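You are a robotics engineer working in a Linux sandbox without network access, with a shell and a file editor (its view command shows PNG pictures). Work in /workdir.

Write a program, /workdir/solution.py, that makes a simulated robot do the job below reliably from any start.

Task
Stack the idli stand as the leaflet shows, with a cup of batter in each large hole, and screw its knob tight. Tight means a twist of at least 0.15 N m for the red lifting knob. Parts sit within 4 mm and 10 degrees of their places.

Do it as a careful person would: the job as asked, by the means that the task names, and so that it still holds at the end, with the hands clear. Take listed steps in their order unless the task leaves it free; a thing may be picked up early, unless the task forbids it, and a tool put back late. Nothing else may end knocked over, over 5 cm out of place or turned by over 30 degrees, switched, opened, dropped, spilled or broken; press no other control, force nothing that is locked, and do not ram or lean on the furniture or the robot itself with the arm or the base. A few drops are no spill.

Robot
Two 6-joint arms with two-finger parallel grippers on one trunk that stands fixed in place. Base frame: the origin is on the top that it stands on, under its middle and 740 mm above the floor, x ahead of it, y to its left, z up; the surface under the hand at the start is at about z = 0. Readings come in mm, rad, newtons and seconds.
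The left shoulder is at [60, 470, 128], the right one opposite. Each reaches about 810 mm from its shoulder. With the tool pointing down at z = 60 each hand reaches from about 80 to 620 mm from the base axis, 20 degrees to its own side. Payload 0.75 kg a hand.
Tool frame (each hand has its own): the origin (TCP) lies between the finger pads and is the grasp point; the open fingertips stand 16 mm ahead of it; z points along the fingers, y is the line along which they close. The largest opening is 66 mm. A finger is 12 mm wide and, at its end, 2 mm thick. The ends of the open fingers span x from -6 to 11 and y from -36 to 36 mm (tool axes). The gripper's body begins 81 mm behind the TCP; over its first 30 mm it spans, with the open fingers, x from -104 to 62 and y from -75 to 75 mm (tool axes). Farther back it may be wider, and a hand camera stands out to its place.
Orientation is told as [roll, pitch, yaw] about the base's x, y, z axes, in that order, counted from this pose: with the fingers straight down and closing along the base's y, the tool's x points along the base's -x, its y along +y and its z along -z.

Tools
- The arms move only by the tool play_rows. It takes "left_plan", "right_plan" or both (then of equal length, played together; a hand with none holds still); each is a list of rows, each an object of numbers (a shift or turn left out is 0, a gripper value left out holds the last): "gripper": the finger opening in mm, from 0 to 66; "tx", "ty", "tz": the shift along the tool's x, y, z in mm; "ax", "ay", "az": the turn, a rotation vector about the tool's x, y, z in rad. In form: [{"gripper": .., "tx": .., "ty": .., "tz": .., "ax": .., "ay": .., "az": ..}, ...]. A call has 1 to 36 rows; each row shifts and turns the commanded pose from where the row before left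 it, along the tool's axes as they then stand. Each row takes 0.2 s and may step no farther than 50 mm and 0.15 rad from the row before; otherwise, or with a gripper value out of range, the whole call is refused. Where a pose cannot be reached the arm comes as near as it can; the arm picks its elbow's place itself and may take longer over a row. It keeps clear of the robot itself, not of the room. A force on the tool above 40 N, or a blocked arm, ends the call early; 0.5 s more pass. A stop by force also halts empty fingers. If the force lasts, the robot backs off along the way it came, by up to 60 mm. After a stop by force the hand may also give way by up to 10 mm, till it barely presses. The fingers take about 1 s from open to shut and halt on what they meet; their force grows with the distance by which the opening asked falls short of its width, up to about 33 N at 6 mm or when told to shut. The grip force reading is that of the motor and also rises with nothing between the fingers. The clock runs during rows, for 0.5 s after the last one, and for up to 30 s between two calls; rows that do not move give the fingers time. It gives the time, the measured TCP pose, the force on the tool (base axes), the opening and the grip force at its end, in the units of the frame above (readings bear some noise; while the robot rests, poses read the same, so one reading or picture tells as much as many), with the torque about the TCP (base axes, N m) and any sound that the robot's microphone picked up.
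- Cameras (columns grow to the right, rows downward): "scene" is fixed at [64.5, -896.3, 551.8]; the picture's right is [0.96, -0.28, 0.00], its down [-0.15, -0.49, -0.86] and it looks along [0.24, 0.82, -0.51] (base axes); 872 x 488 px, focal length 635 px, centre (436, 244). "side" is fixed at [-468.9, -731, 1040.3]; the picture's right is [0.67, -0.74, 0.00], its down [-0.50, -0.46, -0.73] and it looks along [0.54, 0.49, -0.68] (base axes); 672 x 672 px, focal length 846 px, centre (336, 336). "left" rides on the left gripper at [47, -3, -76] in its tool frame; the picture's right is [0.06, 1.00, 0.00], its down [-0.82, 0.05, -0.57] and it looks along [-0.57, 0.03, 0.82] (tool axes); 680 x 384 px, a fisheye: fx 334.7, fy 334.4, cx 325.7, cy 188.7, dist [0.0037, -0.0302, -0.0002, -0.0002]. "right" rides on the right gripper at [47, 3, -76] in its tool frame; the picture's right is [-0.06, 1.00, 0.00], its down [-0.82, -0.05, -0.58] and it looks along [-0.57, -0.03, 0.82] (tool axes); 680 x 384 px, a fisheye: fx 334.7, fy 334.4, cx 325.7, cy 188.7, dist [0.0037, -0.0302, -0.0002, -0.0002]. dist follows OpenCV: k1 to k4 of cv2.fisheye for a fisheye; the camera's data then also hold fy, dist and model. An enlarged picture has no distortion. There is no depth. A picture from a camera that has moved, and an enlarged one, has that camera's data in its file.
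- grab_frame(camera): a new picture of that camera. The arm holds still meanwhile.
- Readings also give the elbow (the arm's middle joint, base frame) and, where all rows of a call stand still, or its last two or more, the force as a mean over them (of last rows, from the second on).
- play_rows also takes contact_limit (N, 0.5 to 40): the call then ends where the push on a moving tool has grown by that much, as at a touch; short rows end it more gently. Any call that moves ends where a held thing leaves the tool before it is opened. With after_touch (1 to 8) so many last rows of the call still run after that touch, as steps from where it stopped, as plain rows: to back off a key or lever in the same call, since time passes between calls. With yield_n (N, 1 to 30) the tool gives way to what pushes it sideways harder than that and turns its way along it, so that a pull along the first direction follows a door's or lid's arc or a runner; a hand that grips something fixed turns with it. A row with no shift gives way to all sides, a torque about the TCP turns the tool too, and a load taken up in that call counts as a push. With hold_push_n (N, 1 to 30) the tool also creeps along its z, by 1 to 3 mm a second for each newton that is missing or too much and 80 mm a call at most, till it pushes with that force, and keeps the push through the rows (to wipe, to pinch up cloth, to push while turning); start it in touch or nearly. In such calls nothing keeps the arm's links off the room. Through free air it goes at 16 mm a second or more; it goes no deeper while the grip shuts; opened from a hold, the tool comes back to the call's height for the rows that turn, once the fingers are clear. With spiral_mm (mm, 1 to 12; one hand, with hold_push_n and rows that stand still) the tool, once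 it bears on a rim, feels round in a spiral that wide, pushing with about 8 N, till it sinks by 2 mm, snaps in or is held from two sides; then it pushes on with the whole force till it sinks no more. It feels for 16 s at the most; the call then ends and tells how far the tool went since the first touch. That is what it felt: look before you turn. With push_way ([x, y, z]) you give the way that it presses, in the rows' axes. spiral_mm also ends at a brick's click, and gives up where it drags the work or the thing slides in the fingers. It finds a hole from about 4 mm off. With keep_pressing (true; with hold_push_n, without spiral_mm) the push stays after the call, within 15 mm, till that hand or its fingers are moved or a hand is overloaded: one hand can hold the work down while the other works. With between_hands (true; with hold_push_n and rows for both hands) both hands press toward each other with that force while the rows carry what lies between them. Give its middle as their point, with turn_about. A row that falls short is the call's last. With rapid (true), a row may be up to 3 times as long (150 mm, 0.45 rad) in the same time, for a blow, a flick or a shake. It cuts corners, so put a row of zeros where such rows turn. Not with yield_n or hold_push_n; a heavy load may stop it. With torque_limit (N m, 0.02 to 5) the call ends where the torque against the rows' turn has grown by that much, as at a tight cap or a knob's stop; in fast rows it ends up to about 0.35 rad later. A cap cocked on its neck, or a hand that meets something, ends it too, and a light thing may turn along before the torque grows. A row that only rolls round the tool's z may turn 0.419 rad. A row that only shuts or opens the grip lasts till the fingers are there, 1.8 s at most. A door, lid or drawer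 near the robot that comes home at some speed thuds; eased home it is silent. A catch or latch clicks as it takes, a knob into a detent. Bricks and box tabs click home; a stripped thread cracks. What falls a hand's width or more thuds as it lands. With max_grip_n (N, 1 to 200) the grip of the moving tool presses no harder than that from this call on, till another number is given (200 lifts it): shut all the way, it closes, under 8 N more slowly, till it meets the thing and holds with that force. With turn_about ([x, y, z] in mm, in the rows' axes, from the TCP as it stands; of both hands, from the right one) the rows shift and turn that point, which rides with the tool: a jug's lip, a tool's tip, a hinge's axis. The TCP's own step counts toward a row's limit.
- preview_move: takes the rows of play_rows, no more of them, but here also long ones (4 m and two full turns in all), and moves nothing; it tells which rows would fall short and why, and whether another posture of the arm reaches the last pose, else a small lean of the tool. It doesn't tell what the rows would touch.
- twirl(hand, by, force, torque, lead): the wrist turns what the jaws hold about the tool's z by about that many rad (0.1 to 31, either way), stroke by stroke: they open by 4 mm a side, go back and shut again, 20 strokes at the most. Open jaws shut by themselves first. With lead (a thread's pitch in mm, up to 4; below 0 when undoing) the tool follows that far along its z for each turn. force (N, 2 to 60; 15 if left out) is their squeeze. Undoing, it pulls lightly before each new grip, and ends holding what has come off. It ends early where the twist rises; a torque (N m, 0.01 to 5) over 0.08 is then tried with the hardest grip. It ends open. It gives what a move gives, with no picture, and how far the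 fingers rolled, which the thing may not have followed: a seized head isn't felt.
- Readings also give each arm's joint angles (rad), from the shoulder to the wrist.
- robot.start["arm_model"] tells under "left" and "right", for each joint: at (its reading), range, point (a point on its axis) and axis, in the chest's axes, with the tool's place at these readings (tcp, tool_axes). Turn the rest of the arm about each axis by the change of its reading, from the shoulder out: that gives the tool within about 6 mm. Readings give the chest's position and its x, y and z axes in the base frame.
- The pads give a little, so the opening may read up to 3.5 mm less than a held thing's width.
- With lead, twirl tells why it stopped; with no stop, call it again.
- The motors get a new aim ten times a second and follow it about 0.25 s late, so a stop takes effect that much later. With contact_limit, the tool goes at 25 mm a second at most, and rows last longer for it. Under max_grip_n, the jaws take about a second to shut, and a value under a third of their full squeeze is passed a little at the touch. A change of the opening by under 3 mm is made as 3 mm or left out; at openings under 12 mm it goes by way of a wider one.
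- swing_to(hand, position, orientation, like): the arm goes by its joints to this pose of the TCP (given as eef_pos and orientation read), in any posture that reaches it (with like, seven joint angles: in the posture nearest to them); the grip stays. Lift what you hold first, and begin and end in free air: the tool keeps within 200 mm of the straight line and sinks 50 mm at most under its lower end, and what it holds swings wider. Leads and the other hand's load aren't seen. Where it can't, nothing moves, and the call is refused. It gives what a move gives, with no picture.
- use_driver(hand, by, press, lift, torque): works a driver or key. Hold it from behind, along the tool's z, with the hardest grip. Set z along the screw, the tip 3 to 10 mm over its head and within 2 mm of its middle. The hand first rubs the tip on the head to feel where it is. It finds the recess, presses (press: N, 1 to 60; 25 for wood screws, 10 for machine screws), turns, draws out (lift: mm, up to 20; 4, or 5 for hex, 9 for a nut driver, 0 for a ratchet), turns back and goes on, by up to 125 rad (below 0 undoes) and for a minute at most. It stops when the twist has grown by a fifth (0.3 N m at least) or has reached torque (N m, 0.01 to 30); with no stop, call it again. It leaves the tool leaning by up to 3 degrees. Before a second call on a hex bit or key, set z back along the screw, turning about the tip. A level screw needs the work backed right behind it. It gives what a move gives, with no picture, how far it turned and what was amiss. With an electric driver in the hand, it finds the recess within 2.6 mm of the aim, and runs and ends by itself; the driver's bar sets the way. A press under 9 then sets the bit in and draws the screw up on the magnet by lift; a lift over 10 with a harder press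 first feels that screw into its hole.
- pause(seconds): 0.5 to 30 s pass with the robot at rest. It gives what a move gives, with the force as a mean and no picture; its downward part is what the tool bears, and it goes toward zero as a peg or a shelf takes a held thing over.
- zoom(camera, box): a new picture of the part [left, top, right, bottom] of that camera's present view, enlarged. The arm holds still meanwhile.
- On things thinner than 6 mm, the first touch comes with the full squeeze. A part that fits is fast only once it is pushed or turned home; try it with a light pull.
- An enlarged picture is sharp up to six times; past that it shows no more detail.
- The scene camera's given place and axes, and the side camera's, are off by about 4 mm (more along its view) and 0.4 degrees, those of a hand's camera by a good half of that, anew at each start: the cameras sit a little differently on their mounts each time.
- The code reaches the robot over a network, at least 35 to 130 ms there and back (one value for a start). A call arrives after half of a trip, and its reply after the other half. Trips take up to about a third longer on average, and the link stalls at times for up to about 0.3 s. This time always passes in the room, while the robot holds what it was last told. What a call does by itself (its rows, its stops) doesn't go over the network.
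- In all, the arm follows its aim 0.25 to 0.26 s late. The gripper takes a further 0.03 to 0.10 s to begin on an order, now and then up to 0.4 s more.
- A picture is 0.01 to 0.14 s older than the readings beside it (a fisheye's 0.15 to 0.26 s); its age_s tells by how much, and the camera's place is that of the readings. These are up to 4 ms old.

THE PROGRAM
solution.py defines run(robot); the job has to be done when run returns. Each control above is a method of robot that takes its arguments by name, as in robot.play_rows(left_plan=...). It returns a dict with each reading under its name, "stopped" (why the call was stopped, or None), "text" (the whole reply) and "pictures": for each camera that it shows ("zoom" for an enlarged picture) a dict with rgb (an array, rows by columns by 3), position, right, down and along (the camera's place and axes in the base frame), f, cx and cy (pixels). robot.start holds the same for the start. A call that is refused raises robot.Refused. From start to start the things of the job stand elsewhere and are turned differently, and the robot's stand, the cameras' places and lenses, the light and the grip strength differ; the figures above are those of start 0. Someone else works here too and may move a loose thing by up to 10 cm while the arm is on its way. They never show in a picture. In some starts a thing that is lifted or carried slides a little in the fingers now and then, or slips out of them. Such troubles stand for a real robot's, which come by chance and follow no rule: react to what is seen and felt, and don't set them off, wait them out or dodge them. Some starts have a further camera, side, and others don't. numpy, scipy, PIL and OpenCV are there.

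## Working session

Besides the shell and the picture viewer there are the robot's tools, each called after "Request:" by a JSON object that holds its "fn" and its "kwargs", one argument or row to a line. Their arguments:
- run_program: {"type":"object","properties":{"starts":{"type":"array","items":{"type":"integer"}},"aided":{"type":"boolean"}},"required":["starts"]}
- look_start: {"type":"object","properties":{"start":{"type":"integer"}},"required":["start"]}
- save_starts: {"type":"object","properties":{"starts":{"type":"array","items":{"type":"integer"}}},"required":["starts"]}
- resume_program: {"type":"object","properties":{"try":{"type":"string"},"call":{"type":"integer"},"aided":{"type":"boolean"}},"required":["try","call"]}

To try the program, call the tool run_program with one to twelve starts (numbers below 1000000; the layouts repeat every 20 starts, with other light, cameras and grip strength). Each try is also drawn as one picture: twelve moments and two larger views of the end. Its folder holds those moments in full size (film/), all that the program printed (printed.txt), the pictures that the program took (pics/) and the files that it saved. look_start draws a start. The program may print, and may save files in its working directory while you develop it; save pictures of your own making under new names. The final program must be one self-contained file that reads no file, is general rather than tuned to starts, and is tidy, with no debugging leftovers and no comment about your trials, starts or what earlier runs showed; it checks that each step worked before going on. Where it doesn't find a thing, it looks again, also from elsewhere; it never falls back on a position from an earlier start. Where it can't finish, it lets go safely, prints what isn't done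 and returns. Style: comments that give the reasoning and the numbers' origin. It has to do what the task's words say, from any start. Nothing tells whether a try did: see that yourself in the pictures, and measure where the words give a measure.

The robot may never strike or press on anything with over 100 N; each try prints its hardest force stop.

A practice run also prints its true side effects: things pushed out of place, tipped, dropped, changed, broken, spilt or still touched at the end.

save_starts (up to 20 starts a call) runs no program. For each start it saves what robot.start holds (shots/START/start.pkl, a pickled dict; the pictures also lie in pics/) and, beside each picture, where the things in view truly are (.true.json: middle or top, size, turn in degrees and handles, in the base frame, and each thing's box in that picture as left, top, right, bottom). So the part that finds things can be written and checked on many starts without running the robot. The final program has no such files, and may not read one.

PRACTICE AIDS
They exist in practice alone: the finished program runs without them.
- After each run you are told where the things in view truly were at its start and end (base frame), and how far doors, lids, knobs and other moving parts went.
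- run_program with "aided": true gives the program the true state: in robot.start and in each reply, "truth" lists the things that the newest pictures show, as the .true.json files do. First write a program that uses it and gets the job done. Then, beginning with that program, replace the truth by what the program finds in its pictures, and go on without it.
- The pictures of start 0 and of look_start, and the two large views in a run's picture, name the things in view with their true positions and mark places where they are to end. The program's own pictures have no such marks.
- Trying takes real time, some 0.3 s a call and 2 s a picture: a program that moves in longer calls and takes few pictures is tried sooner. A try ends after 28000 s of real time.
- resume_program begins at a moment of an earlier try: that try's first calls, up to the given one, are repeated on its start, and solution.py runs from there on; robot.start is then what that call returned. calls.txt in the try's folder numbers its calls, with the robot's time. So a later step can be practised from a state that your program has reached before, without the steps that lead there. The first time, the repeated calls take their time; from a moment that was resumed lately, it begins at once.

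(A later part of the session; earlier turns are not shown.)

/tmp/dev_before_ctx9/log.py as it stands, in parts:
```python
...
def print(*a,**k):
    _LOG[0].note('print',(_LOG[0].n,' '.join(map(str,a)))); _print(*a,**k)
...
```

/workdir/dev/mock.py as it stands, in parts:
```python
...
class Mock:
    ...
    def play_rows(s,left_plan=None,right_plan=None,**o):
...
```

Request:
{"fn": "resume_program", "kwargs": {
  "try": "026_start83",
  "call": 617
}}

```text
start 83: the program ran to its end; ended at 1448 s after 45 calls; force stops 0; side effects: idli knob is still touched; picture: runs/028_start83/film.png
truly, at the start (base frame, mm): idli stand base middle [396.0, 3.0, 82.0], turned -95.0 degrees; idli cup middle [236.0, 461.0, 19.0], turned -87.0 degrees; idli cup middle [242.0, 369.0, 19.0], turned -87.0 degrees; idli cup middle [247.0, 278.0, 19.0], turned -87.0 degrees; idli cup middle [253.0, 186.0, 19.0], turned -87.0 degrees; black spacer middle [257.0, -157.0, 18.0], turned -93.0 degrees; holed idli plate middle [427.0, -225.0, 13.0], turned -93.0 degrees; idli cup middle [341.0, 467.0, 19.0], turned -87.0 degrees; idli cup middle [347.0, 376.0, 19.0], turned -87.0 degrees; idli cup middle [352.0, 284.0, 19.0], turned -87.0 degrees; idli cup middle [357.0, 192.0, 19.0], turned -87.0 degrees; black spacer middle [254.0, -212.0, 18.0], turned -93.0 degrees; holed idli plate middle [282.0, -405.0, 13.0], turned -93.0 degrees; idli cup middle [446.0, 474.0, 19.0], turned -87.0 degrees; idli cup middle [451.0, 382.0, 19.0], turned -87.0 degrees; idli cup middle [457.0, 290.0, 19.0], turned -87.0 degrees
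truly, at the end (base frame, mm): idli stand base middle [217.0, -10.0, 82.0], turned -96.0 degrees; idli cup middle [177.0, -42.0, 109.0], turned -116.0 degrees; idli cup middle [179.0, -44.0, 65.0], turned 74.0 degrees; idli cup middle [255.0, 22.0, 22.0], turned 121.0 degrees; idli cup middle [248.0, -50.0, 22.0], turned -23.0 degrees; black spacer middle [216.0, -10.0, 51.0], turned 12.0 degrees; holed idli plate middle [217.0, -10.0, 73.0], turned -94.0 degrees; idli cup middle [257.0, 21.0, 109.0], turned -81.0 degrees; idli cup middle [183.0, 28.0, 65.0], turned -17.0 degrees; idli cup middle [185.0, 29.0, 22.0], turned -24.0 degrees; idli cup middle [178.0, -42.0, 22.0], turned 127.0 degrees; black spacer middle [217.0, -10.0, 95.0], turned 18.0 degrees; holed idli plate middle [217.0, -10.0, 117.0], turned -7.0 degrees; idli cup middle [185.0, 29.0, 109.0], turned -35.0 degrees; idli cup middle [248.0, -50.0, 109.0], turned 41.0 degrees; idli cup middle [254.0, 23.0, 65.0], turned 116.0 degrees
start [-0.05, -0.05, 0.35] 28.5
0.000/0.0040/0.24 -0.004/0.0070/0.22 -0.008/0.0070/0.08 -0.012/0.0071/-0.05 -0.016/0.0071/-0.07 -0.020/0.0001/-0.21 -0.024/-0.0009/-0.14 -0.028/-0.0029/-0.21 -0.032/-0.0049/-0.13 -0.036/-0.0099/-0.23 -0.040/-0.0119/-0.17 -0.044/-0.0129/-0.11 -0.048/-0.0169/-0.18 -0.052/-0.0278/-0.19 -0.056/-0.0308/-0.19 -0.060/-0.0330/-0.11 -0.064/-0.0399/-0.21 -0.076/-0.0469/-0.22 -0.088/-0.0578/-0.27 -0.100/-0.0708/-0.29 -0.112/-0.0818/-0.25 -0.124/-0.0888/-0.23 -0.136/-0.1076/-0.12 -0.148/-0.1166/-0.31 -0.160/-0.1286/-0.26 -0.172/-0.1426/-0.23 -0.184/-0.1516/-0.25 -0.196/-0.1725/-0.26 -0.208/-0.1805/-0.23 -0.220/-0.1885/-0.20 -0.232/-0.2085/-0.23 -0.272/-0.2454/-0.19 -0.312/-0.2813/-0.24 -0.352/-0.3223/-0.20 -0.392/-0.3671/-0.21 -0.432/-0.4042/-0.13 -0.472/-0.4471/-0.15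 -0.512/-0.4872/-0.15 -0.552/-0.5262/-0.14 -0.592/-0.5710/-0.14 -0.632/-0.6079/-0.13 -0.672/-0.6528/-0.15 -0.712/-0.6808/-0.13 -0.752/-0.7277/-0.08 -0.792/-0.7656/-0.12
```

```bash
cd /workdir; cat > solution.py <<'E'
import numpy as np
from scipy.spatial.transform import Rotation
def run(robot):
    def yaw(r): return Rotation.from_euler('xyz', r['right_orientation'])
    R0=yaw(robot.start); out=[]; c=0; known=set(robot.start)
    def step(a):
        nonlocal c
        r=robot.play_rows(right_plan=[{'az':a},{'tx':0},{'tx':0}]); c+=a
        out.append(f"{-(yaw(r)*R0.inv()).as_rotvec()[2]:.2f}/{r['right_moment'][2]:.2f}")
        extra=[l for l in r['text'].split('\n') if 'sound' in l or 'crack' in l or 'hear' in l or 'click' in l]
        if extra or r['stopped']: out.append(str((extra,r['stopped'])))
        return r
    for k in range(50): r=step(0.04)
    print(' '.join(out), r['right_contact_force']); out.clear()
    for k in range(30): step(-0.06)
    print(' '.join(out))
E
```

```text
(no output)
```

Request:
{"fn": "resume_program", "kwargs": {
  "try": "026_start84",
  "call": 604
}}

```text
start 84: the program ran to its end; ended at 1506 s after 80 calls; force stops 0; side effects: idli knob is still touched; picture: runs/029_start84/film.png
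truly, at the start (base frame, mm): idli stand base middle [372.0, 42.0, 82.0], turned -91.0 degrees; idli cup middle [242.0, 501.0, 19.0], turned -90.0 degrees; idli cup middle [242.0, 409.0, 19.0], turned -90.0 degrees; idli cup middle [243.0, 317.0, 19.0], turned -90.0 degrees; idli cup middle [244.0, 225.0, 19.0], turned -90.0 degrees; black spacer middle [253.0, -124.0, 18.0], turned -93.0 degrees; holed idli plate middle [423.0, -192.0, 13.0], turned -93.0 degrees; idli cup middle [347.0, 502.0, 19.0], turned -90.0 degrees; idli cup middle [347.0, 410.0, 19.0], turned -90.0 degrees; idli cup middle [348.0, 318.0, 19.0], turned -90.0 degrees; idli cup middle [349.0, 226.0, 19.0], turned -90.0 degrees; black spacer middle [251.0, -179.0, 18.0], turned -93.0 degrees; holed idli plate middle [279.0, -372.0, 13.0], turned -93.0 degrees; idli cup middle [452.0, 503.0, 19.0], turned -90.0 degrees; idli cup middle [452.0, 411.0, 19.0], turned -90.0 degrees; idli cup middle [453.0, 319.0, 19.0], turned -90.0 degrees
truly, at the end (base frame, mm): idli stand base middle [222.0, 24.0, 82.0], turned -79.0 degrees; idli cup middle [264.0, -4.0, 109.0], turned 16.0 degrees; idli cup middle [251.0, 65.0, 65.0], turned 54.0 degrees; idli cup middle [250.0, 66.0, 22.0], turned 131.0 degrees; idli cup middle [264.0, -5.0, 22.0], turned -7.0 degrees; holed idli plate middle [222.0, 24.0, 73.0], turned -171.0 degrees; idli cup middle [181.0, 52.0, 109.0], turned -118.0 degrees; idli cup middle [181.0, 53.0, 65.0], turned -21.0 degrees; idli cup middle [263.0, -5.0, 65.0], turned -80.0 degrees; idli cup middle [194.0, -18.0, 22.0], turned 83.0 degrees; holed idli plate middle [222.0, 24.0, 117.0], turned -79.0 degrees; idli cup middle [250.0, 66.0, 109.0], turned -172.0 degrees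; idli cup middle [194.0, -18.0, 109.0], turned -47.0 degrees; idli cup middle [193.0, -17.0, 65.0], turned 52.0 degrees; idli cup middle [180.0, 52.0, 22.0], turned -30.0 degrees; black spacer middle [222.0, 24.0, 139.0], turned 70.0 degrees
0.04/0.36 0.08/0.43 0.11/0.42 0.15/0.45 0.19/0.46 0.23/0.43 0.28/0.38 0.32/0.41 0.36/0.32 0.40/0.34 0.45/0.16 0.48/0.23 0.53/0.25 0.57/0.20 0.61/0.26 0.65/0.29 0.69/0.34 0.73/0.10 0.76/0.29 0.81/0.24 0.84/0.49 0.88/0.47 0.91/0.47 0.97/0.09 1.01/0.11 1.05/0.18 1.09/0.06 1.12/0.21 1.16/0.37 1.19/0.42 1.23/0.36 1.28/0.34 1.31/0.24 1.36/0.19 1.40/0.15 1.44/0.26 1.48/0.25 1.52/0.22 1.56/0.13 1.59/0.36 1.64/0.07 1.67/0.08 1.72/0.04 1.76/0.00 ([], 'stopped in row 3 (right hand): the held thing left the tool; the commanded pose is now the measured one') 1.79/0.13 1.82/0.10 1.87/0.09 1.91/0.08 1.94/0.08 1.99/0.12 [1.8, 4.1, 5.1]
1.94/-0.07 1.88/-0.06 1.82/-0.08 1.76/-0.04 1.70/-0.09 1.64/-0.06 1.58/-0.09 1.52/-0.07 1.47/-0.08 1.41/-0.10 1.34/-0.11 1.28/-0.10 1.22/-0.07 1.17/-0.09 1.11/-0.08 1.04/-0.10 0.99/-0.08 0.93/-0.10 0.87/-0.09 0.81/-0.11 0.75/-0.10 0.69/-0.03 0.63/-0.05 0.57/-0.07 0.51/-0.06 0.46/-0.10 0.40/-0.06 0.33/-0.08 0.28/-0.09 0.22/-0.08
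```

```bash
cd /workdir && ls dev runs | tail -80 && wc -l dev/*.py && grep -n "def " dev/job.py && cat /tmp/sub.py
```

```text
008_start0
009_start0
010_start0
011_start0
012_start0
013_start0
014_start0
014_start3
015_start1
015_start13
015_start14
015_start19
015_start2
015_start4
016_start13
016_start14
016_start19
017_start20
017_start23
017_start25
017_start26
017_start27
017_start28
017_start29
017_start30
018_start20
018_start23
018_start26
018_start30
019_start21
019_start22
019_start31
019_start32
019_start35
019_start36
019_start37
019_start38
020_start41
020_start42
020_start44
020_start51
020_start52
020_start53
020_start54
020_start55
020_start56
020_start57
020_start58
020_start59
024_start53
024_start56
024_start57
024_start60
024_start61
024_start63
024_start65
024_start66
024_start67
024_start68
024_start69
024_start70
025_start66
025_start67
025_start71
025_start72
026_start73
026_start74
026_start75
026_start76
026_start77
026_start78
026_start79
026_start80
026_start81
026_start82
026_start83
026_start84
027_start84
028_start83
029_start84
    32 dev/base0.py
     2 dev/build.py
    11 dev/c1.py
     9 dev/c10.py
    13 dev/c11.py
     3 dev/c2.py
    18 dev/c3.py
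    27 dev/c4.py
    26 dev/c5.py
    13 dev/c6.py
    26 dev/c7.py
    12 dev/c8.py
    16 dev/c9.py
   784 dev/core.py
   678 dev/core_v1.py
    45 dev/err1.py
    48 dev/err2.py
    27 dev/expA.py
    30 dev/expB.py
    24 dev/expC.py
    16 dev/expD.py
    29 dev/expE.py
    41 dev/expK.py
    42 dev/expT.py
    49 dev/expW.py
    27 dev/faults.py
    15 dev/faults2.py
     8 dev/final.py
    10 dev/fitview.py
    24 dev/fr1.py
    20 dev/fr2.py
    26 dev/fr3.py
    14 dev/fr4.py
     8 dev/fr5.py
    10 dev/geo1.py
    24 dev/geo2.py
    10 dev/geo3.py
    25 dev/geo4.py
   592 dev/job.py
   227 dev/job_v1.py
    21 dev/kin0.py
    50 dev/log.py
    10 dev/mkstate.py
    73 dev/mock.py
    31 dev/mock2.py
    34 dev/off.py
    17 dev/p1.py
    14 dev/p2.py
   242 dev/parts.py
   120 dev/parts_v1.py
    13 dev/q1.py
     8 dev/q2.py
    12 dev/q3.py
    14 dev/q4.py
    10 dev/q5.py
    14 dev/r1.py
    17 dev/r2.py
    12 dev/rd.py
     7 dev/s1.py
    12 dev/s2.py
    15 dev/s3.py
    15 dev/s4.py
    27 dev/s5.py
    13 dev/s6.py
   234 dev/scene.py
   136 dev/scene_v1.py
     9 dev/show.py
     3 dev/state.py
   241 dev/survey.py
   116 dev/survey_v1.py
    46 dev/t1.py
    51 dev/t2.py
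    18 dev/t3.py
    20 dev/t4.py
    24 dev/t5.py
    13 dev/u1.py
     9 dev/u2.py
    40 dev/u3.py
    26 dev/u4.py
    25 dev/v1.py
    16 dev/v2.py
    11 dev/v3.py
    21 dev/v4.py
    71 dev/vis0.py
    13 dev/w1.py
    26 dev/w2.py
    13 dev/w3.py
     8 dev/w4.py
    22 dev/w5.py
     8 dev/z1.py
  5082 total
17:def grip_pose(point, yaw, lean):
23:def lean_of(tool):
27:def backed_off(tool, distance):
35:    def __init__(self, robot):
42:    def other(self, arm):
48:    def has_width(arm, width):
52:    def fetch(self, arm, kind, lean, plate_heading=None):
75:    def pick(self, arm, part, lean, plate_heading):
79:        def amiss(yaw):
83:        def at(z):
101:    def rescue(self, arm, part):
117:    def hover(self, arm, part, depth, stances):
128:    def sight_part(self, arm, part):
138:    def take(self, arm, part, goal):
155:    def check_grip(self, arm):
160:    def measure_held(self, picture):
170:    def release(self, arm):
175:    def put_back(self, arm):
197:    def recover(self, arm):
219:    def bring_stand_near(self):
266:    def set_stand_up(self):
278:    def approach(self, arm, hover, sight):
297:    def place(self, arm, kind, seat, put):
315:    def inspect(self, arm, kind, seat):
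341:    def add_cup(self):
348:    def put_cup(self, seat):
351:        def point(z):
364:        def goal(z, yaw):
381:    def add_on_post(self, kind, z):
384:    def thread(self, kind, seat):
396:        def goal(z, yaw):
399:        def aside(yaw):
413:        def gets_past(level):
442:    def stroke_start(self):
446:    def add_knob(self):
449:    def start_knob(self, _):
454:        def foot():
457:        def goal(z, offset=(0, 0)):
460:        def touch(offset):
485:    def grip_knob(self):
490:        def goal():
511:    def screw_knob(self):
528:    def tighten(self):
545:    def steps(self):
559:    def persist(self, name, arm, step):
571:    def withdraw(self, arm):
578:def run(robot):
def sub(f,a,b,c=1):
    f='/workdir/dev/'+f+'.py'; s=open(f).read(); assert s.count(a)>=1,(f,a); open(f,'w').write(s.replace(a,b) if c==0 else s.replace(a,b,c))
```

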